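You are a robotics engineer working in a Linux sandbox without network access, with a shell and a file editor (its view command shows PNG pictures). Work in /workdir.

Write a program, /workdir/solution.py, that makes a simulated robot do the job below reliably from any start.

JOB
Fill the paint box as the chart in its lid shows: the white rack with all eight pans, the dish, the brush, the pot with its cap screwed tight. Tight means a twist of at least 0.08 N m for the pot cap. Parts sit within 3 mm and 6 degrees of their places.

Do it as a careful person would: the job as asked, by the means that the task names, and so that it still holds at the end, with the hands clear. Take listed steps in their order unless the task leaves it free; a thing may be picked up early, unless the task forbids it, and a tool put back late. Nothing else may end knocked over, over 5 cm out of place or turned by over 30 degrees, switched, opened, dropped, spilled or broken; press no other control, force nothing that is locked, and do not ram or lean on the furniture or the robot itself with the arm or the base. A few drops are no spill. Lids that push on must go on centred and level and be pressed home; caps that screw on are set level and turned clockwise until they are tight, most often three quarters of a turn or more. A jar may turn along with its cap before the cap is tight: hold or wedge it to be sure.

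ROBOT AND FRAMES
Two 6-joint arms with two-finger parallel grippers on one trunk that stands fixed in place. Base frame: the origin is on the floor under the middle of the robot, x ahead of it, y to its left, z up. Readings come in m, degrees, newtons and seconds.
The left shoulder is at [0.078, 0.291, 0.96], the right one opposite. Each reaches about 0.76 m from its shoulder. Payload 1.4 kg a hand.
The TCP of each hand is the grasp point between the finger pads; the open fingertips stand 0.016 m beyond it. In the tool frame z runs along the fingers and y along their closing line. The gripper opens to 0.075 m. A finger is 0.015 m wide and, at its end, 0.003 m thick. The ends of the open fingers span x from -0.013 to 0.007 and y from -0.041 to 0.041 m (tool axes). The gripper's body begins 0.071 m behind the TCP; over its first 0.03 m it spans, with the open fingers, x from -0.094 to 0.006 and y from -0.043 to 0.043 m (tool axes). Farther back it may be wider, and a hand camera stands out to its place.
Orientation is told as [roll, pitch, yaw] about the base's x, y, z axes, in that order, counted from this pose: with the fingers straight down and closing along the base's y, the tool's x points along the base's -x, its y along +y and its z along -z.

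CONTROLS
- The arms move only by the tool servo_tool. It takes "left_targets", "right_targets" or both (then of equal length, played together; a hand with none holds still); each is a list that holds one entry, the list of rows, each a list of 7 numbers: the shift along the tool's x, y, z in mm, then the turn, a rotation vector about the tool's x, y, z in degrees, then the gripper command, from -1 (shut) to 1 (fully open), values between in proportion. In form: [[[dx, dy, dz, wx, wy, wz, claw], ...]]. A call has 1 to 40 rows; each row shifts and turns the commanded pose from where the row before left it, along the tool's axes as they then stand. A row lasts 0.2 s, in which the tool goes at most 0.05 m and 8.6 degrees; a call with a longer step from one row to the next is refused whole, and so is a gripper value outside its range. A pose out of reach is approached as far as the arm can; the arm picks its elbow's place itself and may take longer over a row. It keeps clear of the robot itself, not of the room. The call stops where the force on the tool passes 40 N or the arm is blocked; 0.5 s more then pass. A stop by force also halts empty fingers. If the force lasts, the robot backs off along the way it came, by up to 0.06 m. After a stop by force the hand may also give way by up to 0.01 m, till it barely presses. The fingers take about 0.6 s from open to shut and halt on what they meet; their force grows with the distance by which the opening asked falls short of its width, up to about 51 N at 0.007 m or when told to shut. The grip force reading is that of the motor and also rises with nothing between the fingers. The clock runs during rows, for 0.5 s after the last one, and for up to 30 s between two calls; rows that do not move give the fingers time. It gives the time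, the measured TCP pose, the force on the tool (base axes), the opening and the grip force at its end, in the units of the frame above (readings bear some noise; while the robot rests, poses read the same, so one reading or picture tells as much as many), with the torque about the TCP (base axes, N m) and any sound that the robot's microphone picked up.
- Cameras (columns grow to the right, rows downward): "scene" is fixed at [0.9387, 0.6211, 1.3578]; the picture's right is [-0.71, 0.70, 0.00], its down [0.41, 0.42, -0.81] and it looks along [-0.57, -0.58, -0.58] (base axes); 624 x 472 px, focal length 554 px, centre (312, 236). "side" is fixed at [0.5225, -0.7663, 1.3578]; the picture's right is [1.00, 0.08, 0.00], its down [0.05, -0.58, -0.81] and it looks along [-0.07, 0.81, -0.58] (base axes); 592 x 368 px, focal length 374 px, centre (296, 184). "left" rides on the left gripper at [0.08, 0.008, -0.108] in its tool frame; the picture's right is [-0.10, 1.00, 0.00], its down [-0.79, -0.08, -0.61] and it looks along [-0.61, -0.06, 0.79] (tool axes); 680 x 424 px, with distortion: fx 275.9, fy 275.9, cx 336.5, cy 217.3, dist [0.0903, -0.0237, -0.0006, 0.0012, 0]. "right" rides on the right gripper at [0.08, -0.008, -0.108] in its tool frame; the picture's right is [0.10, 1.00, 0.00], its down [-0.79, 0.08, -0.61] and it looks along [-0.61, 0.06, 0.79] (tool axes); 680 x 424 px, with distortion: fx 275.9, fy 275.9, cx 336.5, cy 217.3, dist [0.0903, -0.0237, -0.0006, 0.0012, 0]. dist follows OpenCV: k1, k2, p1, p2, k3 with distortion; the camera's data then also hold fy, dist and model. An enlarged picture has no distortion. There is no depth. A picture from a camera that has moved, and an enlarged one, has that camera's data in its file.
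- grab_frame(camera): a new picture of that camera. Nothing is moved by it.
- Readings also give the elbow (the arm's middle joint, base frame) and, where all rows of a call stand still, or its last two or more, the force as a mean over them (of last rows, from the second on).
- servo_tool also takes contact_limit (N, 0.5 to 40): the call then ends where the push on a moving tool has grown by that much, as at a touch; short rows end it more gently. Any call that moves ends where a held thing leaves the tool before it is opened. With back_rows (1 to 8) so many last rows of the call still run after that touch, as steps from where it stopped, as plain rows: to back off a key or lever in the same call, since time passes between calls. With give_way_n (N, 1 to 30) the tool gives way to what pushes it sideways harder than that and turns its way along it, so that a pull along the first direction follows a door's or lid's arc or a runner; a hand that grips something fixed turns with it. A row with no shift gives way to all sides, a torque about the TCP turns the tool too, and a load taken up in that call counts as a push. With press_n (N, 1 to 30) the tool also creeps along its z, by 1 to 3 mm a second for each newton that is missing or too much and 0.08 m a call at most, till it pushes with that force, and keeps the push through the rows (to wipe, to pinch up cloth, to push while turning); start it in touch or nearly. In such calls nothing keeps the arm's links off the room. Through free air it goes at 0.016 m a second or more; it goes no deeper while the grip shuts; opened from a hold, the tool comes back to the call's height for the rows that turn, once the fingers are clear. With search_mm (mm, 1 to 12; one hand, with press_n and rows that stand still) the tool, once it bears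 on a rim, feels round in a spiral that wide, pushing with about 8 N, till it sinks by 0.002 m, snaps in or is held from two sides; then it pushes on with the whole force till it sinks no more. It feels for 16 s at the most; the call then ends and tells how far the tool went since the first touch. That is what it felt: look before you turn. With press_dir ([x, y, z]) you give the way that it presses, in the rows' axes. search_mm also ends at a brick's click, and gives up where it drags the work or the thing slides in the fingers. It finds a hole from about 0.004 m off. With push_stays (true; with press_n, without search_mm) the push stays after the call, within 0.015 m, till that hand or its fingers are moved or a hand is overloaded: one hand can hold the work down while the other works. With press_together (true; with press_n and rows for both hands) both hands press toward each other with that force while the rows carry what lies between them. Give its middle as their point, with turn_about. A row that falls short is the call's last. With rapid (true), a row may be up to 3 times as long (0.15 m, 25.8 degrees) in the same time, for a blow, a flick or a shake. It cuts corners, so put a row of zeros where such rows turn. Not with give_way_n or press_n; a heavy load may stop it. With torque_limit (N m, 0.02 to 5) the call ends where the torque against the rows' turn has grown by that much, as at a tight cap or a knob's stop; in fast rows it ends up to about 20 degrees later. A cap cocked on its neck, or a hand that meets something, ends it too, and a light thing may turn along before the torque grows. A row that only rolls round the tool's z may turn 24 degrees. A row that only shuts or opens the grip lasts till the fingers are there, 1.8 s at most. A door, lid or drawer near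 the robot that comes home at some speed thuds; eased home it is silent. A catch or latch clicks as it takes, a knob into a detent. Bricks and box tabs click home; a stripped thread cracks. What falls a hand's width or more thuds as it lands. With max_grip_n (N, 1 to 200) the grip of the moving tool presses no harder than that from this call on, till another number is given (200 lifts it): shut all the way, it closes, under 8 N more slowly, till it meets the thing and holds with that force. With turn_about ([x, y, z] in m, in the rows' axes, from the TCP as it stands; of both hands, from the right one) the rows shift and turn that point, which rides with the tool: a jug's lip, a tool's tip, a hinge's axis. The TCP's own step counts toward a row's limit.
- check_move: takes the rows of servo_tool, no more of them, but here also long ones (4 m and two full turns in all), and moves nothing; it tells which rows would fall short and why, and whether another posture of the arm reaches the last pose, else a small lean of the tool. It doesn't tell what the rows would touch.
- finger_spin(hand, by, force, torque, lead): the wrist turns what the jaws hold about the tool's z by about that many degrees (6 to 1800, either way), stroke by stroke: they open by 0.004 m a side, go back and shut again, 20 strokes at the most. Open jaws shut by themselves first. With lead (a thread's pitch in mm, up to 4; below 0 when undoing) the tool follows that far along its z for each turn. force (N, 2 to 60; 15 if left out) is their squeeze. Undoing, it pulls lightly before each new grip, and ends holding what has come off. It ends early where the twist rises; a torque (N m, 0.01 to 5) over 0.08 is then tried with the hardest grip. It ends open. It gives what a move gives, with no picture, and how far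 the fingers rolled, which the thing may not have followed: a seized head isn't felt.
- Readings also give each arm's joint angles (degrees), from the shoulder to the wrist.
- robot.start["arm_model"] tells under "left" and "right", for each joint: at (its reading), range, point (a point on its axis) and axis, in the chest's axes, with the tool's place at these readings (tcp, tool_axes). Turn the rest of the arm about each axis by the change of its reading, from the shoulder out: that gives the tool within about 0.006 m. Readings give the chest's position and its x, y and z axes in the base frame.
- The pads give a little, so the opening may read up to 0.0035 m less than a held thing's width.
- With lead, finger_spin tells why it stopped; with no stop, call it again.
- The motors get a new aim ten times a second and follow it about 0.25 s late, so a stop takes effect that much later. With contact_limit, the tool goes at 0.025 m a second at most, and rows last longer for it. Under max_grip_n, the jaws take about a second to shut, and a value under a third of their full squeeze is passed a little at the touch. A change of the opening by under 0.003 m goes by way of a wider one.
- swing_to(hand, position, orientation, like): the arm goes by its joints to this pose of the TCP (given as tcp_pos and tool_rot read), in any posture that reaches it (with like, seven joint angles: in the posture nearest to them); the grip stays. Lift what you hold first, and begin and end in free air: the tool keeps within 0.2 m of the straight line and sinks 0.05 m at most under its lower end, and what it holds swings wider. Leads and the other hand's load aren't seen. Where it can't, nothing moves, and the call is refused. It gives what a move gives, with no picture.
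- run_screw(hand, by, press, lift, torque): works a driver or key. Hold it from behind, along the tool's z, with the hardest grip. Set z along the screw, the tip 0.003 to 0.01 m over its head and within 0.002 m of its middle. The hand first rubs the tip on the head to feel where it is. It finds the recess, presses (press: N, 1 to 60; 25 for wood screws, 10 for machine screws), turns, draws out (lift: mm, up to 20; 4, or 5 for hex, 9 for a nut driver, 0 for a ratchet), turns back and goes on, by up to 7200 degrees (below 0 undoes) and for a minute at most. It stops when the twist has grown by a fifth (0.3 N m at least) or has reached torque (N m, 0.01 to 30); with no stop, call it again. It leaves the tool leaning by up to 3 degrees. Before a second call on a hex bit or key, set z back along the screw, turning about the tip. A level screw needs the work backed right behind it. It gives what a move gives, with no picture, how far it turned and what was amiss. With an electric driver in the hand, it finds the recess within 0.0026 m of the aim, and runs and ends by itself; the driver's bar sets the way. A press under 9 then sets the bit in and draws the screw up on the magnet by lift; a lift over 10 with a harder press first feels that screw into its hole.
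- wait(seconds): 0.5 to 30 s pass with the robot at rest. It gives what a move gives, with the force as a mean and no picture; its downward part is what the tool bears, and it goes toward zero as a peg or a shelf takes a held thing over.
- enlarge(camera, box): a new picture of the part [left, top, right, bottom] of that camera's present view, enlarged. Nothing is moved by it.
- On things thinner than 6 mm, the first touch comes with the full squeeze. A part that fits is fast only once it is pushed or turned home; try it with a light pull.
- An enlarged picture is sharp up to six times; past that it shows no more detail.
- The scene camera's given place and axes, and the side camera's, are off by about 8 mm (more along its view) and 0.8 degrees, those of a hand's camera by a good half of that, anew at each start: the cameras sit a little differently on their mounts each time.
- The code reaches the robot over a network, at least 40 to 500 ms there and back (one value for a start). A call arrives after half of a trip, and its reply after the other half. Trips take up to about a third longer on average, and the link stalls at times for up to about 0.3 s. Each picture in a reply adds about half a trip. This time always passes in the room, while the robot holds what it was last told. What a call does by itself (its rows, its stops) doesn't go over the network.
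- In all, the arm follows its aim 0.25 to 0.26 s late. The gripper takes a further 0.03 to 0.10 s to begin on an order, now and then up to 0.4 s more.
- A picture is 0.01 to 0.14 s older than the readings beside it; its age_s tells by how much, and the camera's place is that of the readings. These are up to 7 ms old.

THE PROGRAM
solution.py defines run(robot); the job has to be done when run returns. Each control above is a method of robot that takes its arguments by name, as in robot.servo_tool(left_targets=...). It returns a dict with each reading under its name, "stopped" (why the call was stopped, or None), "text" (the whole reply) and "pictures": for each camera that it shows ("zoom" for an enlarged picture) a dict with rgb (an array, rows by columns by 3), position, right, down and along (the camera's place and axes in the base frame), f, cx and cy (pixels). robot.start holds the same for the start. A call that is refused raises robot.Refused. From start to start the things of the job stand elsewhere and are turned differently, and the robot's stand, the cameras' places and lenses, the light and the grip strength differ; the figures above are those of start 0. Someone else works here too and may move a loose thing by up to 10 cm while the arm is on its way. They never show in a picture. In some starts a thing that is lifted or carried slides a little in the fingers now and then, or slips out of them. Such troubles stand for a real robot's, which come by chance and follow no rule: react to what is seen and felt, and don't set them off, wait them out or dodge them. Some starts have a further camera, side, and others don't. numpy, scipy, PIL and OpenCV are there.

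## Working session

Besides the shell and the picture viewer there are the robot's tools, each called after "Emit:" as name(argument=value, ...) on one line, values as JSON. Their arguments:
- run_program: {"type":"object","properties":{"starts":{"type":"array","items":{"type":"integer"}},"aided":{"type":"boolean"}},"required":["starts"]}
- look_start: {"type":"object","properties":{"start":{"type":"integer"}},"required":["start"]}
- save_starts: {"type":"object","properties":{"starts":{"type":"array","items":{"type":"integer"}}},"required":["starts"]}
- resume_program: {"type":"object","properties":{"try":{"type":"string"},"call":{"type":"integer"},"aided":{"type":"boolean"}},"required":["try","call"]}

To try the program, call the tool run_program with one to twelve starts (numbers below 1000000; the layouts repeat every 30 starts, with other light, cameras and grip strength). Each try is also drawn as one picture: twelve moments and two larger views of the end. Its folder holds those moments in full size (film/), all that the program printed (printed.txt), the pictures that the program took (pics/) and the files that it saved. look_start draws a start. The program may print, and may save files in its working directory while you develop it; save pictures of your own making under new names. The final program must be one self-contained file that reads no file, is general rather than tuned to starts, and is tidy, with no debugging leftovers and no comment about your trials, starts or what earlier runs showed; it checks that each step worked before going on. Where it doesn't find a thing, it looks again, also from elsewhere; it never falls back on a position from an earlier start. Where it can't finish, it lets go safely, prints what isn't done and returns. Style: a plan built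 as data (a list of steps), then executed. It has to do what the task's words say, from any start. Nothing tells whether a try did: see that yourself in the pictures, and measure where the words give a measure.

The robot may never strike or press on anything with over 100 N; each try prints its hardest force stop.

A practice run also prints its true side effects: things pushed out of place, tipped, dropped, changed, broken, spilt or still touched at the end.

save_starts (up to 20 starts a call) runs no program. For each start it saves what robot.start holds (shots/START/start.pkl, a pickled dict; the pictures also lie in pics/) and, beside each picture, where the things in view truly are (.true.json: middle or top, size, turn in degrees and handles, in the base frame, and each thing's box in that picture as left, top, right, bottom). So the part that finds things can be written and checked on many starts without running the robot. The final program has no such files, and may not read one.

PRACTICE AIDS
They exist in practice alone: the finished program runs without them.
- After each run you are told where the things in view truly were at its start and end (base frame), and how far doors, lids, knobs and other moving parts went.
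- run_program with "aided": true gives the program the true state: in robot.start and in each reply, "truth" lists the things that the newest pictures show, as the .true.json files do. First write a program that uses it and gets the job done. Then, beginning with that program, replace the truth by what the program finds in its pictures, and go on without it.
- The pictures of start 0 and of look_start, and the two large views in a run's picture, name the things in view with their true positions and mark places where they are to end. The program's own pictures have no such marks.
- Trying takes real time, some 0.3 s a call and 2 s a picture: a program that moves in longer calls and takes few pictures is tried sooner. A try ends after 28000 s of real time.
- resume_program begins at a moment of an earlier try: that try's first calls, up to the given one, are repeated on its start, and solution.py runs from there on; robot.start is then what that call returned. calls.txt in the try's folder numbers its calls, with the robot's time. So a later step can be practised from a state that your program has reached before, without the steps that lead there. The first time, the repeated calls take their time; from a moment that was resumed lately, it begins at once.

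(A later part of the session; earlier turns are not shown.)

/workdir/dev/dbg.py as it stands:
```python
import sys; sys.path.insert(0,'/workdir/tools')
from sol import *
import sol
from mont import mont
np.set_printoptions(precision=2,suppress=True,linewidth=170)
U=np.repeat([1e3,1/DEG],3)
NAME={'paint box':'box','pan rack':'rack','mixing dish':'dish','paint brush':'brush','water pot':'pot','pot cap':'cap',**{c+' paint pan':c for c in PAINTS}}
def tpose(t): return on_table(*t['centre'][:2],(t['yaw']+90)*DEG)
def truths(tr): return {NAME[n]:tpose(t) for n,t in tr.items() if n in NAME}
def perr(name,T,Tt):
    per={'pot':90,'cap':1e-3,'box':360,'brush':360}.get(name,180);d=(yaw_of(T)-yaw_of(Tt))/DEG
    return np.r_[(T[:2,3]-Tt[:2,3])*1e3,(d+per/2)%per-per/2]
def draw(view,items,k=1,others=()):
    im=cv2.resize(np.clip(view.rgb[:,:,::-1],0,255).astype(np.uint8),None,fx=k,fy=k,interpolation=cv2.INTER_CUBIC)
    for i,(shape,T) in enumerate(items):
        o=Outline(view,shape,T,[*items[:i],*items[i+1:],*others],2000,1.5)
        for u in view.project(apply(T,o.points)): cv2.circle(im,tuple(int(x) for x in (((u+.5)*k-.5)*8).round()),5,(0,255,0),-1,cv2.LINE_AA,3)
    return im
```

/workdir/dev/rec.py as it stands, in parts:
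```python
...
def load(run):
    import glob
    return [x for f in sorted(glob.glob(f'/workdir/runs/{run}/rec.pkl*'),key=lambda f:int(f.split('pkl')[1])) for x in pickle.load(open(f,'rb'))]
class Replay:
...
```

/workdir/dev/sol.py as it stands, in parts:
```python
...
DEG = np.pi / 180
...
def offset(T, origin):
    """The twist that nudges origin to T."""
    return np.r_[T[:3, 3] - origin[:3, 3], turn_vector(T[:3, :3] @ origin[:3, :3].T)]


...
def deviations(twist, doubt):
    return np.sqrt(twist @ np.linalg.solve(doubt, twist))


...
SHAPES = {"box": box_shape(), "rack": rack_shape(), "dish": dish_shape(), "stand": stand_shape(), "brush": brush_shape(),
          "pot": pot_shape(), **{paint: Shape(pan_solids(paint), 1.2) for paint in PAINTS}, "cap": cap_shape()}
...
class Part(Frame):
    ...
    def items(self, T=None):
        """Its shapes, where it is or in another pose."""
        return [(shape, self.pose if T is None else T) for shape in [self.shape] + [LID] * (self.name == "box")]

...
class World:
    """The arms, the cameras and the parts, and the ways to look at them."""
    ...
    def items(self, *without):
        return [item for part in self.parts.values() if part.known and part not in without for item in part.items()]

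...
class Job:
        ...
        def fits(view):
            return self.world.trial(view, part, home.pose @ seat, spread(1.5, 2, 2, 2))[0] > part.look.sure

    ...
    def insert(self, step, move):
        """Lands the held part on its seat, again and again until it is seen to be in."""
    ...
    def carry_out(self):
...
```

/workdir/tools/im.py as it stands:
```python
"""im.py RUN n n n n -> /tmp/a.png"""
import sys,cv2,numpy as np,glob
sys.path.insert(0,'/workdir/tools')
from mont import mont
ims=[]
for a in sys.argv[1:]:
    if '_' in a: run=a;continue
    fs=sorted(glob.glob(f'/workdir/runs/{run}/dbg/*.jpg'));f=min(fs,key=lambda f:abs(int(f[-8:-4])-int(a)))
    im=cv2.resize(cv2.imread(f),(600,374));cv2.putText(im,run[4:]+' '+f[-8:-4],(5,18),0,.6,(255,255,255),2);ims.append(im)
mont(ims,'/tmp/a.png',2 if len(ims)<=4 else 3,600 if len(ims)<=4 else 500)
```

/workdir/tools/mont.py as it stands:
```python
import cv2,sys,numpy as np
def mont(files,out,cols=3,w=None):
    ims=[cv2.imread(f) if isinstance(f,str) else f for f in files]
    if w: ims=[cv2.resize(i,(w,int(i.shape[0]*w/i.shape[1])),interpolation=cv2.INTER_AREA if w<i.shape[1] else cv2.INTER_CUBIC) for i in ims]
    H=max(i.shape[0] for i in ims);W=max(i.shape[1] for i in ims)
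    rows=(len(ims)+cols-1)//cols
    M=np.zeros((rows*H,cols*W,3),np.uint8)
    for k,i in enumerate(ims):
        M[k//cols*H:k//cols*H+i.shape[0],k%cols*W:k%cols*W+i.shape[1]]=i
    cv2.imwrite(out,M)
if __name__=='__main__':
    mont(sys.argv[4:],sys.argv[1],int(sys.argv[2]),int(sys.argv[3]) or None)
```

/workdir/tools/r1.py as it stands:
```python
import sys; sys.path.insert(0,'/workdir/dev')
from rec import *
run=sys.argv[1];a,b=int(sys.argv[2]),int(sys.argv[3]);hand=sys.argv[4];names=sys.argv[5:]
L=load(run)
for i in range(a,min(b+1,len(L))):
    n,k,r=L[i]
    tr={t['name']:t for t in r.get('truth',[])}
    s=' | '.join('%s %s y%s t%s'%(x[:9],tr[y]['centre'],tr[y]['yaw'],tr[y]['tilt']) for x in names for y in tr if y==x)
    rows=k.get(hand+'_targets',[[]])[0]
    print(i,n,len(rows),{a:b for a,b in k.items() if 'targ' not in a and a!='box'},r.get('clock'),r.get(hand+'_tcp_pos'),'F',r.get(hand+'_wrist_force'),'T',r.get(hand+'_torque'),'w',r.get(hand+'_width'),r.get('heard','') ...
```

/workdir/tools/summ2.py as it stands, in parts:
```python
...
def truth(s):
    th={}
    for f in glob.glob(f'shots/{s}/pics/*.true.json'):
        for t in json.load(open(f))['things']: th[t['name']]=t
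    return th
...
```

```bash
cd /workdir && python tools/r1.py 028_start126 54 79 left "purple paint pan" "pan rack" | cut -c1-330; ls runs/028_start126/dbg | head -50 | tr '\n' ' '; python tools/im.py 028_start126 54 56 60 62; cat dev/rp.py; cat dev/tr.py
```

```text
54 enlarge purple pa [0.509, 0.059, 0.803] y-90.0 t1 | pan rack [0.509, 0.081, 0.774] y-90.0 t0
55 servo_tool 10 {} 141.2 [0.507, 0.0669, 0.7987] F [2.1, -0.9, -0.2] T [0.0, 0.01, -0.04] w 0.0292  purple pa [0.509, 0.06, 0.781] y-90.0 t1 | pan rack [0.509, 0.081, 0.774] y-90.0 t0
56 enlarge purple pa [0.509, 0.06, 0.781] y-90.0 t1 | pan rack [0.509, 0.081, 0.774] y-90.0 t0
57 servo_tool 9 {} 145.4 [0.5067, 0.068, 0.7892] F [-2.3, 2.2, 2.7] T [-0.04, -0.05, -0.02] w 0.0292  purple pa [0.508, 0.06, 0.772] y-90.0 t1 | pan rack [0.508, 0.081, 0.774] y-91.0 t0
58 servo_tool 5 {} 147.3 [0.5062, 0.0676, 0.7883] F [0.6, -1.1, 7.1] T [-0.1, -0.01, -0.02] w 0.0292  purple pa [0.508, 0.06, 0.772] y-90.0 t1 | pan rack [0.508, 0.081, 0.774] y-91.0 t0
59 servo_tool 3 {} 148.9 [0.5066, 0.067, 0.7898] F [6.6, -3.3, 2.0] T [-0.01, 0.04, -0.07] w 0.0292  purple pa [0.508, 0.06, 0.772] y-90.0 t1 | pan rack [0.508, 0.081, 0.774] y-91.0 t0
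60 enlarge purple pa [0.508, 0.06, 0.772] y-90.0 t1 | pan rack [0.508, 0.081, 0.774] y-91.0 t0
61 servo_tool 33 {} 157.8 [0.5081, 0.0795, 0.7816] F [-1.6, 0.8, -0.2] T [0.0, -0.02, 0.02] w 0.0292  purple pa [0.51, 0.067, 0.775] y-90.0 t29 | pan rack [0.51, 0.085, 0.774] y-90.0 t0
62 enlarge purple pa [0.51, 0.067, 0.775] y-90.0 t29 | pan rack [0.51, 0.085, 0.774] y-90.0 t0
63 servo_tool 5 {} 160.9 [0.5106, 0.0807, 0.7849] F [1.2, -0.2, -1.4] T [0.01, -0.04, 0.02] w 0.0292  purple pa [0.512, 0.067, 0.78] y-89.0 t33 | pan rack [0.512, 0.085, 0.774] y-89.0 t0
64 servo_tool 5 {} 162.8 [0.5108, 0.0813, 0.786] F [-0.9, 0.8, -0.9] T [-0.03, 0.0, 0.03] w 0.0292  purple pa [0.512, 0.068, 0.782] y-89.0 t36 | pan rack [0.512, 0.085, 0.774] y-89.0 t0
65 servo_tool 5 {} 164.8 [0.51, 0.0822, 0.7847] F [-4.5, 0.3, 0.4] T [-0.03, -0.1, -0.02] w 0.0292  purple pa [0.511, 0.069, 0.782] y-89.0 t40 | pan rack [0.511, 0.087, 0.774] y-89.0 t0
66 servo_tool 5 {} 166.8 [0.5105, 0.0838, 0.7826] F [-0.5, -0.4, -0.8] T [0.02, 0.0, 0.0] w 0.0292  purple pa [0.511, 0.069, 0.781] y-88.0 t43 | pan rack [0.511, 0.088, 0.774] y-89.0 t0
67 servo_tool 5 {} 168.8 [0.5134, 0.084, 0.7845] F [-0.5, -0.6, 1.3] T [0.27, -0.03, 0.13] w 0.0292  purple pa [0.514, 0.07, 0.785] y-88.0 t46 | pan rack [0.512, 0.088, 0.774] y-89.0 t0
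68 servo_tool 5 {} 170.8 [0.5153, 0.0852, 0.7904] F [-4.1, -0.8, 4.0] T [0.69, -0.02, 0.24] w 0.0292  purple pa [0.516, 0.071, 0.792] y-86.0 t49 | pan rack [0.513, 0.088, 0.774] y-89.0 t0
69 servo_tool 5 {} 172.8 [0.5168, 0.0861, 0.7973] F [-1.8, 0.2, 5.1] T [0.94, 0.08, 0.15] w 0.0292  purple pa [0.517, 0.073, 0.8] y-85.0 t51 | pan rack [0.513, 0.088, 0.774] y-89.0 t0
70 servo_tool 5 {} 174.8 [0.5182, 0.0873, 0.8048] F [-2.1, 1.5, 6.8] T [1.04, 0.1, 0.19] w 0.0292  purple pa [0.519, 0.075, 0.808] y-83.0 t54 | pan rack [0.513, 0.088, 0.774] y-89.0 t0
71 servo_tool 40 {} 183.9 [0.5313, 0.0911, 0.8163] F [-2.6, 1.6, 14.2] T [2.35, 0.48, 0.45] w 0.0292  purple pa [0.531, 0.081, 0.823] y-76.0 t59 | pan rack [0.513, 0.088, 0.774] y-89.0 t0
72 servo_tool 40 {} 192.9 [0.5412, 0.0971, 0.8295] F [-7.8, 5.9, 26.0] T [3.92, 1.22, 0.94] w 0.0292  purple pa [0.539, 0.089, 0.838] y-69.0 t65 | pan rack [0.513, 0.088, 0.774] y-89.0 t0
73 servo_tool 40 {} 201.9 [0.5513, 0.1019, 0.8373] F [-14.5, 10.0, 33.2] T [5.39, 1.76, 1.92] w 0.0292  purple pa [0.548, 0.095, 0.849] y-57.0 t70 | pan rack [0.513, 0.088, 0.774] y-89.0 t0
74 servo_tool 40 {} 203.5 [0.5494, 0.1035, 0.8427] F [0.3, 0.0, 3.7] T [0.6, 0.36, 0.42] w 0.0292  purple pa [0.545, 0.095, 0.849] y-48.0 t70 | pan rack [0.513, 0.088, 0.774] y-89.0 t0
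75 swing_to 0 {'hand': 'left', 'position': [0.5494, 0.1035, 0.8427], 'orientation': [-71.8, -68.1, -9.7]} 204.7 [0.5495, 0.104, 0.8434] F [0.6, 0.0, 0.7] T [-0.04, -0.01, 0.01] w 0.0292  purple pa [0.545, 0.095, 0.849] y-48.0 t70 | pan rack [0.513, 0.088, 0.774] y-89.0 t0
76 servo_tool 8 {} 207.3 [0.5493, 0.1047, 0.8772] F [1.8, -0.1, 0.1] T [0.01, 0.0, 0.0] w 0.0292  purple pa [0.544, 0.095, 0.883] y-48.0 t70 | pan rack [0.513, 0.088, 0.774] y-89.0 t0
77 servo_tool 7 {} 209.7 [0.5499, 0.1043, 0.8566] F [2.3, -0.5, -0.3] T [-0.03, -0.01, -0.03] w 0.0292  purple pa [0.545, 0.095, 0.862] y-48.0 t70 | pan rack [0.513, 0.088, 0.774] y-89.0 t0
78 servo_tool 3 {} 211.3 [0.55, 0.1047, 0.8563] F [2.0, 0.0, -0.5] T [0.0, -0.03, 0.01] w 0.0419  purple pa [0.547, 0.125, 0.768] y100.0 t180 | pan rack [0.512, 0.088, 0.774] y-89.0 t0
79 grab_frame purple pa [0.547, 0.125, 0.768] y100.0 t180 | pan rack [0.512, 0.088, 0.774] y-89.0 t0
0002.jpg 0004.jpg 0005.jpg 0006.jpg 0007.jpg 0009.jpg 0011.jpg 0013.jpg 0015.jpg 0018.jpg 0020.jpg 0023.jpg 0028.jpg 0029.jpg 0032.jpg 0036.jpg 0039.jpg 0042.jpg 0045.jpg 0053.jpg 0054.jpg 0056.jpg 0060.jpg 0062.jpg 0079.jpg 0081.jpg 0083.jpg 0084.jpg 0086.jpg 0089.jpg 0095.jpg 0096.jpg 0099.jpg 0107.jpg 0110.jpg 0112.jpg 0115.jpg 0119.jpg 0120.jpg 0123.jpg 0129.jpg 0132.jpg 0134.jpg 0137.jpg 0141.jpg 0142.jpg 0144.jpg 0149.jpg 0152.jpg 0154.jpg """replay a run up to a call, pickle the job"""
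import sys,os; sys.path.insert(0,'/workdir/dev')
from dbg import *
from rec import *
class Halt(BaseException): pass
class Dummy:
    Refused=Replay.Refused
def replay(run,call):
    R=Replay(run);box={}
    o=sol.choose_move
    def cm(*a):
        if R.i>=call: raise Halt()
        return o(*a)
    sol.choose_move=cm
    job=Job(R);sol.ATTEMPTS=3
    try:
        job.carry_out()
    except Halt: pass
    sol.choose_move=o
    freeze(job,job.plan,R.start,R.truth,f'/workdir/runs/{run}/job{R.i}.pkl')
def freeze(job,plan,start,truth,f):
    d=Dummy();d.start=start;d.truth=truth;keep=job.world.robot;job.world.robot=d
    for a in job.arms.values(): a.robot=d
    pickle.dump((job,plan),open(f,'wb'))
    job.world.robot=keep
    for a in job.arms.values(): a.robot=keep
def thaw(f):
    import __main__;__main__.Dummy=Dummy
    return pickle.load(open('/workdir/runs/'+f,'rb'))
if __name__=='__main__': replay(sys.argv[1],int(sys.argv[2]))
"""dev: wraps the job with logging"""
import sys,time,traceback,os
from dbg import *
from rec import Rec
class T: pass
class Halt(BaseException): pass
INV={b:a for a,b in NAME.items()}
def install(robot,pics=True):
    G=T();G.robot=robot;G.n=0;G.job=None
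    os.makedirs('dbg',exist_ok=True)
    def clock():
        for n,k,r in robot.log[::-1]:
            if 'clock' in r: return r['clock']
    def P(*a): print('[%d %.0f]'%(len(robot.log)-1,clock()),*a,file=G.f,flush=True)
    G.P=P;G.f=open('trace.txt','w')
    def wrap(cls,name,after=None,before=None):
        o=getattr(cls,name)
        def f(self,*a,**k):
            if before: before(self,*a,**k)
            r=o(self,*a,**k)
            if after: after(self,r,*a,**k)
            return r
        setattr(cls,name,f)
    def lean(m): return np.arccos(-m.hold[2,2])/DEG*np.sign(LEANS[m.grasp%len(LEANS)]+1e-6)
    def terr(part):
        t=robot.truth.get(INV.get(part.name))
        return '' if not t else 'err %s z %.3f tilt %s'%(perr(part.name,part.pose,tpose(t)).round(1),t['centre'][2],t['tilt'])
    wrap(Job,'approach',before=lambda s,m:P('PICK',m.part.name,m.arm.hand,'w',m.grip.width,'lean %.0f cost %.1f %.1f'%(lean(m),m.pick.cost,m.place.cost),'spot' if m.spot is not None else '','q',(m.arm.posture(m.part.pose@m.pick.turn@m.hold)/DEG).round()),
        after=lambda s,r,m:P(' approached',r,terr(m.part)))
    wrap(Job,'take',after=lambda s,r,m:P(' held w %.1f'%(m.arm.width*1e3),'in hand',offset(m.part.local,inverse(m.hold))*U))
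    def tru(part,home,seat):
        if INV[part.name] not in robot.truth or INV[home.name] not in robot.truth: return ''
        R=robot.truth[INV[home.name]];t=robot.truth[INV[part.name]];Th=tpose(R);Th[2,3]=R['foot_top_z'][0]
        per={'pot':90,'rack':180}.get(home.name,360)*DEG;d=yaw_of(home.pose)-yaw_of(Th);Th=Th@pose(Rz(np.round(d/per)*per))
        p=apply(inverse(Th),np.array(t['centre']))-seat[:3,3];p[2]-=part.shape.middle[2]
        return 'true %s yaw %.0f tilt %s'%((p*1e3).round(1),t['yaw']-R['yaw'],t['tilt'])
    G.tru=tru
    def off(part,home,seat): return (offset(inverse(home.pose)@part.pose,seat)*U).round(1)
    wrap(Job,'sight',after=lambda s,r,m,home,seat:P('  sight',off(m.part,home,seat),'q',G.q[-2:],tru(m.part,home,seat)))
    def cs(s,r,view,parts):
        for p in parts:
            st=[x for x in G.plan if x.part==p.name][0]
            P(' SEAT' if p.seat is not None else ' UNSEATED',p.name,G.fits.get(p.name),off(p,p.home,p.seat)if p.seat is not None else '',tru(p,p.home,st.seat))
    wrap(Job,'check_seats',after=cs)
    def wb(s): G.plan=s.plan
    wrap(Job,'work_through',before=wb)
    wrap(Job,'recover',before=lambda s,m:P(' recover',m.part.name,sys.exc_info()[1]))
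    def att(action,*a):
        try: action(*a)
        except Trouble as t: P('TROUBLE',t)
        except Exception: P('TROUBLE BUG');traceback.print_exc(file=G.f);print(traceback.format_exc()[-300:])
    sol.attempt=att
    def lim(s,*a,**k):
        if clock()>G.limit: raise Halt()
    G.limit=2300;wrap(World,'view',before=lim)
    wrap(Job,'look_about',before=lambda s,p:P(' ABOUT',p.name,terr(p)))
    def ls(s,r,v,st):
        if s.parts[st.part].found: P('   found on seat',st.part,s.parts[st.part].seat is not None)
    wrap(Job,'look_on_seat',after=ls)
    wrap(World,'rummage',after=lambda s,r,v,p:P('   rummage',p.name,[round(g.score,2) for g in r]))
    wrap(World,'bear_out',after=lambda s,r,v,p,g:P('   rummage borne out',p.name,'found' if p.found else 'no',terr(p),'tilt %.0f z %.3f'%(np.arccos(np.clip(p.pose[2,2],-1,1))/DEG,apply(p.pose,p.shape.middle)[2])))
    wrap(Job,'rake',before=lambda s,m:P(' RAKE',m.part.name,robot.truth[INV[m.part.name]]['centre'] if INV[m.part.name] in robot.truth else ''),after=lambda s,r,m:P(' set raked',m.part.found,m.part.pose[:2,3]*1e3,robot.truth[INV[m.part.name]]['centre'] if INV[m.part.name] in robot.truth else '',terr(m.part)))
    wrap(Job,'clasp',before=lambda s,m,t,q:m.part.name=='cap' and q not in(15,25) and P('   squeeze',q))
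    wrap(Job,'set_down',before=lambda s,m:P(' set down at',m.spot[:2,3]*1e3,round(yaw_of(m.spot)/DEG)),after=lambda s,r,m:P(' set',m.part.pose[:2,3]*1e3,terr(m.part)))
    wrap(Job,'wind',after=lambda s,r,st,m,u:P('   LOG %.1f'%(s.depth(st)/MM),r,tru(m.part,s.parts['pot'],st.seat)))
    wrap(Frame,'surprise',after=lambda s,r,*a:P('   surprise %.1f'%r))
    wrap(Arm,'glide',after=lambda s,r,X,*a,**k:np.abs(s.error(X,PAD)[:3]).max()>.003 and P('  glide err',(s.error(X,PAD)*U).round(1)))
    G.nud=0
    def nb(s,c): G.nud+=1
    wrap(Arm,'nudge_joints',before=nb)
    def sa(s,r,X,p,t): (G.nud>4 or np.abs(s.error(X,p)*U/t).max()>1) and P('  settle',G.nud,(s.error(X,p)*U).round(1));G.nud=0
    wrap(Arm,'settle',after=sa)
    def pb(s,*a,**k): G.T0=s.tool.pose
    wrap(Arm,'press',before=pb,after=lambda s,r,*a,**k:P('  press moved',(offset(s.tool.pose@shift(*PAD),G.T0@shift(*PAD))*U).round(1),'F',robot.log[-2][2].get(s.hand+'_wrist_force')))
    def snd(s,r,*a,**k):
        x={k:v for k,v in r.items() if 'sound' in k or 'hear' in k}
        if x: P('   SOUND',x)
    wrap(Arm,'send',after=snd)
    def tb(s,v,p): G.was=p.found
    wrap(World,'track',before=tb,after=lambda s,r,v,p:(not p.found or not p.small and p.handling and 'q0.' in G.fits.get(p.name,'') and float(G.fits[p.name][1:5])<.5 and float(G.fits[p.name][-4:])>.3) and P('   LOST' if not p.found else '   weak',p.name,G.fits[p.name],terr(p)))
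    G.q=[];G.view=None;G.fits={}
    def oa(s,r,view,part,*a):
        G.q.append(float(round(r.quality,2)));G.fits[part.name]='q%.2f c%.2f s%.2f'%(r.quality,r.colours,r.shown)
        if r.quality<GOOD_FIT and r.shown>.5: P('   poor',part.name,'%.2f %.2f'%(r.quality,r.shown))
    wrap(World,'observe',after=oa)
    def db(s,v,p,*a): G.before=p.local
    wrap(World,'detect',before=db,after=lambda s,r,view,part,*a:np.abs(part.local-G.before).max()>1e-9 and P('   found',part.name,(part.pose[:2,3]*1e3).round(),terr(part)))
    def flush():
        if G.view and pics:
            v,n=G.view;w=G.job.world;v.T=v.camera.pose
            cv2.imwrite('dbg/%04d.jpg'%n,draw(v,w.items()+w.hands(),1),[1,80])
        G.view=None
    G.flush=flush
    def va(s,r,*a,**k): G.view=(r,len(robot.log)-1)
    wrap(World,'view',before=lambda *a,**k:flush(),after=va)
    wrap(Arm,'send',before=lambda *a,**k:flush())
    def ji(s,r,*a): G.job=s
    wrap(Job,'__init__',after=ji)
    return G
def main(robot,body,pics=True):
    robot=Rec(robot);G=install(robot,pics);t0=time.process_time()
    try: body(robot,G)
    except Halt: print('HALT')
    except Exception: traceback.print_exc(file=G.f);print(traceback.format_exc()[-300:])
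    G.flush();G.P('cpu %.0f'%(time.process_time()-t0));robot.save()
    if G.job:
        t=G.job.world.table;cv2.imwrite('table.png',np.dstack([np.isnan(t.covered)*120,t.known*120,np.nan_to_num(t.covered)*255]).astype(np.uint8)[::-1,::-1])

def inject(G,names,seed=None,chance=1.0):
    """dev: lets go of a carried part at a random moment of its first carry"""
    robot=G.robot;rng=np.random.default_rng(seed or int(abs(robot.start['left_tcp_pos'][0])*1e5+robot.start['left_joint angles'][0]*10));G.left=None;todo=set(names)
    o=Job.take
    def take(s,m):
        o(s,m)
        if m.part.name in todo and rng.random()<chance: todo.discard(m.part.name);G.left=[int(rng.uniform(1,75)),m]
    Job.take=take
    inner=robot.__getattr__('servo_tool')
    def servo(**k):
        if G.left:
            n,m=G.left;key=m.arm.hand+'_targets'
            if not m.part.held: G.left=None
            elif key in k:
                rows=k[key][0]
                if n>=len(rows): G.left[0]-=len(rows)
                else:
                    G.left=None;claw=2*(m.grip.width+9)/75-1
                    r=inner(**{key:[(rows[:n]+[r[:6]+[claw] for r in rows[n:n+2]])]})
                    r=inner(**{key:[[[0]*6+[-1]]*2]});r['stopped']='dev drop'
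                    t=robot.truth[INV[m.part.name]];G.P('DROP',m.part.name,'from',(m.part.pose[:3,3]*1e3).round(),'to',t['centre'],t['tilt'])
                    return r
        return inner(**k)
    robot.servo_tool=servo
```

View /tmp/a.png

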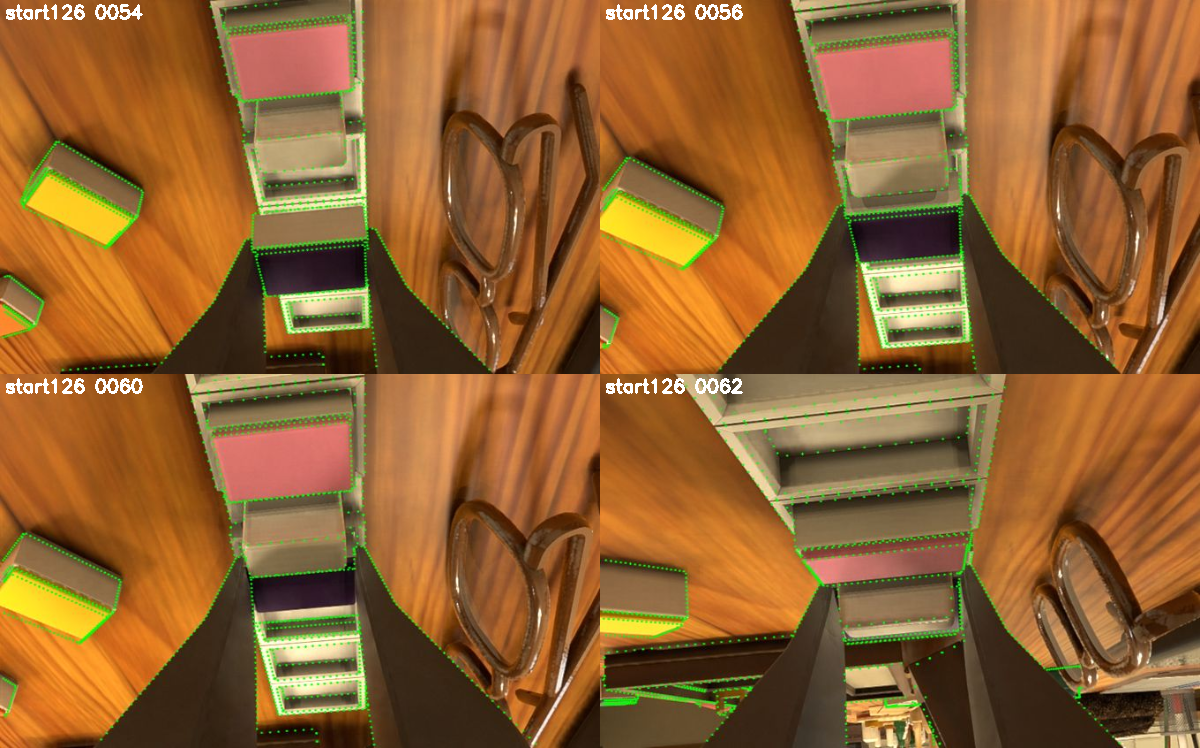

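```bash
cd /workdir && cat dev/rec.py dev/dbg.py && cat > /tmp/x1.py <<'E'
import sys; sys.path.insert(0,'/workdir/dev')
from dbg import *
from rec import *
class Halt(BaseException): pass
R=Replay('028_start126')
om=sol.measure
def me(view,shape,prior,doubt,others):
    f=om(view,shape,prior,doubt,others)
    if R.i>=54 and shape is SHAPES['purple']:
        print(R.i-1,'q%.2f c%.2f s%.2f'%(f.quality,f.colours,f.shown),(offset(f.pose,prior)*U).round(1) if f.pose is not None else None,'dev %.1f'%deviations(offset(f.pose,prior),doubt),(np.sqrt(np.diag(doubt))*U).round(1))
    return f
sol.measure=me
ov=World.view
def v(s,*a,**k):
    if R.i>63: raise Halt()
    return ov(s,*a,**k)
World.view=v
job=Job(R)
try: job.carry_out()
except Halt: pass
E
python /tmp/x1.py
```

```text
import pickle,time,cv2,numpy as np
class Rec:
    """Wraps the robot; logs calls, with pictures as PNG/JPEG bytes."""
    def __init__(s,robot):
        s._r=robot;s.start=robot.start;s.Refused=robot.Refused;s.log=[('start',{},s.pack(robot.start))];s.truth={}
        s.note(robot.start)
    def note(s,r):
        for t in r.get('truth',[]): s.truth[t['name']]=t
    def pack(s,r):
        r={k:v for k,v in r.items() if k not in('arm_model',)}
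        if r.get('pictures'): r['pictures']={k:{**p,'rgb':cv2.imencode('.png',p['rgb'])[1]} for k,p in r['pictures'].items()}
        return r
    def __getattr__(s,name):
        def call(**k):
            r=getattr(s._r,name)(**k);s.log.append((name,k,s.pack(r)));s.note(r);return r
        return call
    def save(s,name='rec.pkl'):
        for i in range(0,len(s.log),200): pickle.dump(s.log[i:i+200],open(name+str(i//200),'wb'))
def unpack(r):
    r=dict(r)
    if r.get('pictures'): r['pictures']={k:{**p,'rgb':cv2.imdecode(p['rgb'],1)} for k,p in r['pictures'].items()}
    return r
def load(run):
    import glob
    return [x for f in sorted(glob.glob(f'/workdir/runs/{run}/rec.pkl*'),key=lambda f:int(f.split('pkl')[1])) for x in pickle.load(open(f,'rb'))]
class Replay:
    class Refused(Exception): pass
    def __init__(s,run):
        s.log=load(run);s.start=unpack(s.log[0][2]);s.i=0;s.truth={t['name']:t for t in s.start.get('truth',[])}
    def __getattr__(s,name):
        def call(**k):
            if name=='enlarge' and s.log[s.i+1][0]!='enlarge':
                n,kk,r=s.log[s.i];p=list(unpack(r)['pictures'].values())[0];print('(no zoom)');return {'pictures':{'zoom':p}}
            s.i+=1;n,kk,r=s.log[s.i]
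            if (n in('enlarge','grab_frame'))!=(name in('enlarge','grab_frame')): raise RuntimeError(f'replay {s.i}: {n} vs {name}')
            r=unpack(r)
            for t in r.get('truth',[]): s.truth[t['name']]=t
            if n in('enlarge','grab_frame'):
                p=list(r['pictures'].values())[0];r['pictures']={'zoom':p,kk['camera']:p}
            return r
        return call
import sys; sys.path.insert(0,'/workdir/tools')
from sol import *
import sol
from mont import mont
np.set_printoptions(precision=2,suppress=True,linewidth=170)
U=np.repeat([1e3,1/DEG],3)
NAME={'paint box':'box','pan rack':'rack','mixing dish':'dish','paint brush':'brush','water pot':'pot','pot cap':'cap',**{c+' paint pan':c for c in PAINTS}}
def tpose(t): return on_table(*t['centre'][:2],(t['yaw']+90)*DEG)
def truths(tr): return {NAME[n]:tpose(t) for n,t in tr.items() if n in NAME}
def perr(name,T,Tt):
    per={'pot':90,'cap':1e-3,'box':360,'brush':360}.get(name,180);d=(yaw_of(T)-yaw_of(Tt))/DEG
    return np.r_[(T[:2,3]-Tt[:2,3])*1e3,(d+per/2)%per-per/2]
def draw(view,items,k=1,others=()):
    im=cv2.resize(np.clip(view.rgb[:,:,::-1],0,255).astype(np.uint8),None,fx=k,fy=k,interpolation=cv2.INTER_CUBIC)
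    for i,(shape,T) in enumerate(items):
        o=Outline(view,shape,T,[*items[:i],*items[i+1:],*others],2000,1.5)
        for u in view.project(apply(T,o.points)): cv2.circle(im,tuple(int(x) for x in (((u+.5)*k-.5)*8).round()),5,(0,255,0),-1,cv2.LINE_AA,3)
    return im
53 q0.67 c0.58 s1.00 [-0.1 -1.2 -0.7 -0.9  0.4  0.1] dev 1.5 [0.6 1.1 1.  1.1 1.  1. ]
53 q0.69 c0.59 s0.99 [-0.1 -4.2 -2.8 -2.7  0.2  0.3] dev 1.2 [ 1.1  4.1  4.1 11.1  2.7  2.7]
55 q0.56 c0.73 s0.95 [ 0.  -0.4 -0.5  0.   0.1 -0.1] dev 0.6 [0.3 0.9 0.9 0.6 0.6 0.6]
55 q0.57 c0.73 s0.95 [-0.  -0.6 -0.7 -0.1  0.2 -0.2] dev 0.2 [ 1.   4.1  4.1 11.   2.6  2.6]
59 q0.49 c0.54 s0.50 [ 0.2  0.4  0.2  0.2  1.9 -2.5] dev 2.1 [0.4 0.9 0.9 1.6 1.6 1.6]
59 q0.55 c0.38 s0.98 [ 0.5 -8.5  3.8 29.3 -0.2 -0.9] dev 3.6 [ 1.1  4.1  4.1 11.1  3.   3. ]
61 q0.13 c0.25 s0.55 [ 0.1 -0.  -0.8  0.8 -0.2  0.2] dev 2.5 [0.5 1.1 0.4 0.7 0.8 2.7]
61 q0.83 c0.81 s0.05 [-1.6  0.2 -8.5 45.9 -0.7 -0.8] dev 4.9 [ 1.1  4.1  4.  11.   2.6  3.7]
```

```bash
cd /workdir && nproc && free -g | head -2 && cp -r src src_old6 && cp dev/sol.py dev/sol028.py && cat > tools/w1.py <<'E'
"""replay: list wide fits that were tried"""
import sys; sys.path.insert(0,'/workdir/dev')
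from dbg import *
from rec import *
cv2.setNumThreads(1)
run=sys.argv[1];R=Replay(run);INV={b:a for a,b in NAME.items()}
om=sol.measure;fits=[]
def me(view,shape,prior,doubt,others):
    f=om(view,shape,prior,doubt,others);fits.append((f,prior,doubt));return f
sol.measure=me
oo=World.observe;out=[]
def ob(s,view,part,slack=None):
    fits.clear();r=oo(s,view,part,slack)
    if len(fits)==2 and fits[1][0].pose is not None:
        (a,p,_),(b,_,d)=fits;t=R.truth.get(INV.get(part.name))
        took=r.pose is b.pose
        out.append(dict(run=run,call=R.i,name=part.name,held=part.held,home=part.home is not None,a=a[1:4],b=b[1:4],took=took,jump=offset(b.pose,p)*U,ab=offset(b.pose,a.pose)*U,dev=deviations(offset(b.pose,p),d),
            tilt=[np.arccos(np.clip(x[2,2],-1,1))/DEG for x in (a.pose,b.pose)],truth=t and (t['centre'],t['yaw'],t['tilt'])))
    return r
World.observe=ob
sol.ATTEMPTS=3
def att(action,*a):
    try: action(*a)
    except Trouble: pass
sol.attempt=att
job=Job(R)
try: job.carry_out()
except Exception as e: print(run,'ended',R.i,len(R.log),repr(e)[:80])
pickle.dump(out,open(f'/tmp/wide_{run}.pkl','wb'))
E
export OMP_NUM_THREADS=1 OPENBLAS_NUM_THREADS=1; time (ls runs | grep "^028\|^027" | xargs -P 4 -n 1 python tools/w1.py 2>&1 | grep -v "no zoom")
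```

```text
2
               total        used        free      shared  buff/cache   available
Mem:               3           0           3           0           0           3
Still running in the background as job /tmp/bash_jobs.1000/26aa22819082 (pid 8331).
```

```bash
cd /workdir; cat /tmp/bash_jobs.1000/26aa22819082/stdout /tmp/bash_jobs.1000/26aa22819082/stderr; cat /tmp/bash_jobs.1000/26aa22819082/rc; ls /tmp/wide_*; ps aux | grep w1.py | head
```

```text
2
               total        used        free      shared  buff/cache   available
Mem:               3           0           3           0           0           3
027_start100 ended 310 556 RuntimeError('replay 310: servo_tool vs grab_frame')
027_start61 ended 310 595 RuntimeError('replay 310: servo_tool vs grab_frame')
027_start95 ended 331 580 RuntimeError('replay 331: servo_tool vs grab_frame')
027_start99 ended 312 582 RuntimeError('replay 312: enlarge vs servo_tool')

real	11m33.185s
user	21m58.090s
sys	0m4.814s
0
/tmp/wide_027_start100.pkl
/tmp/wide_027_start102.pkl
/tmp/wide_027_start104.pkl
/tmp/wide_027_start61.pkl
/tmp/wide_027_start90.pkl
/tmp/wide_027_start95.pkl
/tmp/wide_027_start97.pkl
/tmp/wide_027_start99.pkl
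/tmp/wide_028_start124.pkl
/tmp/wide_028_start126.pkl
/tmp/wide_028_start131.pkl
/tmp/wide_028_start132.pkl
/tmp/wide_028_start135.pkl
/tmp/wide_028_start136.pkl
/tmp/wide_028_start137.pkl
/tmp/wide_028_start139.pkl
agent     8519  0.0  0.0   4320  2640 ?        S    00:57   0:00 grep w1.py
```

```bash
cd /workdir && cat > tools/w2.py <<'E'
import pickle,glob,numpy as np
np.set_printoptions(precision=1,suppress=True,linewidth=200)
A=[x for f in sorted(glob.glob('/tmp/wide_*.pkl')) for x in pickle.load(open(f,'rb'))]
print(len(A),sum(x['took'] for x in A))
for x in A:
    if x['took'] and (x['held'] or x['home']):
        print(x['run'][9:],x['call'],x['name'],'H' if x['held'] else 's','%.2f %.2f %.2f'%x['a'],'|','%.2f %.2f %.2f'%x['b'],x['jump'],'dev %.1f'%x['dev'],'tilt %.0f %.0f'%tuple(x['tilt']),x['truth'] and x['truth'][2])
print()
for x in A:
    if x['took'] and not (x['held'] or x['home']):
        print(x['run'][9:],x['call'],x['name'],'%.2f %.2f %.2f'%x['a'],'|','%.2f %.2f %.2f'%x['b'],x['jump'][[0,1,5]],'dev %.1f'%x['dev'])
E
python tools/w2.py
```

```text
3623 39
102 372 dish H 0.59 0.95 1.00 | 0.67 0.90 1.00 [ 0.6 -4.6  1.4 -0.4 -0.1  0.3] dev 1.4 tilt 0 0 0
102 375 dish H 0.58 0.91 1.00 | 0.67 0.93 1.00 [-0.6  4.5 -0.7  0.7 -0.2 -0.5] dev 1.4 tilt 1 1 1
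90 530 dish s 0.71 1.00 0.99 | 0.80 1.00 0.99 [ 1.1  0.5 -0.1  0.6 -1.3  0.4] dev 0.5 tilt 0 1 0
95 169 orange s 0.65 0.79 0.98 | 0.71 0.78 0.99 [-0.9  2.6  2.   2.2  0.5 -1.1] dev 1.2 tilt 0 2 0
95 179 green H 0.56 0.73 0.98 | 0.63 0.73 0.98 [ 0.1 -0.2 -0.5 -0.4  0.   0.2] dev 0.2 tilt 0 0 0
99 38 pink H 0.65 1.00 0.98 | 0.71 1.00 0.98 [-0.1  0.6 -3.8  1.3 -0.5 -0.1] dev 1.0 tilt 1 2 2
99 50 pink s 0.74 1.00 0.99 | 0.80 1.00 0.99 [-0.  -1.   2.6  0.4 -0.6  0.4] dev 0.9 tilt 0 1 0
124 33 pink H 0.61 0.46 1.00 | 0.69 0.46 1.00 [-0.3 -1.  -0.1 -3.7  0.7 -0.7] dev 0.6 tilt 1 4 0
126 60 purple H 0.49 0.54 0.50 | 0.55 0.38 0.98 [ 0.5 -8.5  3.8 29.3 -0.2 -0.9] dev 3.6 tilt 2 29 1
126 62 purple H 0.13 0.25 0.55 | 0.83 0.81 0.05 [-1.6  0.2 -8.5 45.9 -0.7 -0.8] dev 4.9 tilt 1 45 29
126 152 orange s 0.76 0.93 0.99 | 0.83 0.91 1.00 [ 0.6  3.2  4.1  3.6  0.3 -0.1] dev 1.8 tilt 0 4 0
126 205 yellow H 0.47 0.48 0.99 | 0.54 0.48 1.00 [-0.6 -2.7 -2.4 -2.7  1.  -1. ] dev 1.2 tilt 1 3 0
126 220 yellow s 0.77 1.00 0.99 | 0.84 1.00 1.00 [-0.   4.2  5.3  5.3  2.1 -0.1] dev 2.3 tilt 0 6 0
131 201 black H 0.65 1.00 0.99 | 0.73 1.00 0.98 [ 0.8  0.1  1.5  0.4 -5.4  0.4] dev 0.7 tilt 1 6 1
131 203 black H 0.61 1.00 0.99 | 0.73 1.00 0.99 [-1.8 -0.3 -0.5 -0.7  5.  -0.9] dev 0.8 tilt 2 6 6
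131 326 pot H 0.28 1.00 1.00 | 0.73 1.00 1.00 [-1.1 -0.1 -4.2 -0.2 -1.   0.2] dev 1.1 tilt 1 1 0
135 65 purple H 0.68 0.49 0.72 | 0.81 0.49 0.72 [ 0.  -0.1 -0.4  1.6 -0.1  0.3] dev 0.2 tilt 0 2 1
135 271 dish s 0.55 1.00 0.98 | 0.65 1.00 0.98 [-0.4  0.3  0.2  0.4  0.8  0.2] dev 0.2 tilt 0 1 0
135 490 dish s 0.72 1.00 0.99 | 0.78 1.00 0.99 [ 0.8  0.2 -0.3  0.3 -1.1 -0.1] dev 0.4 tilt 0 1 0
137 57 purple H 0.66 0.89 0.93 | 0.72 0.89 0.92 [ 0.   0.3  0.5 -0.7  0.6 -0.1] dev 0.2 tilt 1 1 2
139 77 purple H 0.66 0.68 0.91 | 0.75 0.68 0.90 [ 0.2  1.6  2.3  0.6  0.5 -0.7] dev 0.7 tilt 1 1 2
139 163 green H 0.69 1.00 0.99 | 0.76 1.00 0.99 [ 0.6 -0.3 -0.5 -0.6 -0.5 -0.4] dev 0.4 tilt 0 1 1
139 272 dish H 0.56 0.97 0.89 | 0.62 0.96 0.90 [-0.3  0.2  0.2 -0.2  0.2 -0.5] dev 0.2 tilt 0 0 0
139 525 orange s 0.73 0.83 0.98 | 0.80 0.83 0.98 [ 0.5 -0.3 -0.6 -0.2 -0.1 -0.3] dev 0.3 tilt 0 0 0
139 525 black s 0.72 1.00 0.98 | 0.83 1.00 0.98 [ 0.1 -0.3  0.7 -0.8 -1.1 -1.9] dev 0.5 tilt 0 2 0
139 528 orange s 0.68 0.45 0.97 | 0.78 0.46 0.97 [ 0.6 -0.4 -0.3 -2.6 -0.  -0.3] dev 0.5 tilt 0 3 0

100 44 rack 0.68 1.00 1.00 | 0.75 1.00 1.00 [-0.2  1.9 -2.8] dev 1.0
102 47 rack 0.33 1.00 1.00 | 0.74 1.00 1.00 [-2.3  2.  -4.2] dev 0.9
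102 347 brush 0.53 1.00 0.77 | 0.78 1.00 0.75 [-8.   1.   0.2] dev 1.1
90 10 rack 0.62 1.00 1.00 | 0.69 1.00 1.00 [-9.8 -1.5  0.6] dev 1.8
95 24 stand 0.54 1.00 0.21 | 0.63 1.00 0.28 [ 3.  -0.7 21.8] dev 2.7
97 42 rack 0.67 1.00 1.00 | 0.74 1.00 1.00 [ 1.1  1.8 -2.4] dev 0.5
99 261 stand 0.47 1.00 0.47 | 0.53 1.00 0.47 [ 0.2  6.1 -7.2] dev 2.3
124 321 box 0.56 0.95 0.23 | 0.62 1.00 0.22 [-0.1  0.1  0.2] dev 2.3
132 16 rack 0.66 1.00 0.63 | 0.72 1.00 0.63 [-5.   2.3  0.5] dev 1.1
132 50 rack 0.41 1.00 1.00 | 0.76 1.00 1.00 [-2.2  1.6 -3.9] dev 0.7
135 139 rack 0.25 1.00 0.21 | 0.61 1.00 0.21 [-5.6 -0.3  1.5] dev 1.1
137 19 brush 0.82 1.00 0.26 | 0.95 1.00 0.26 [ 0.5 -1.5  0.4] dev 0.3
139 150 rack 0.74 1.00 1.00 | 0.80 1.00 1.00 [ 0.1 -6.   0.7] dev 1.0
```

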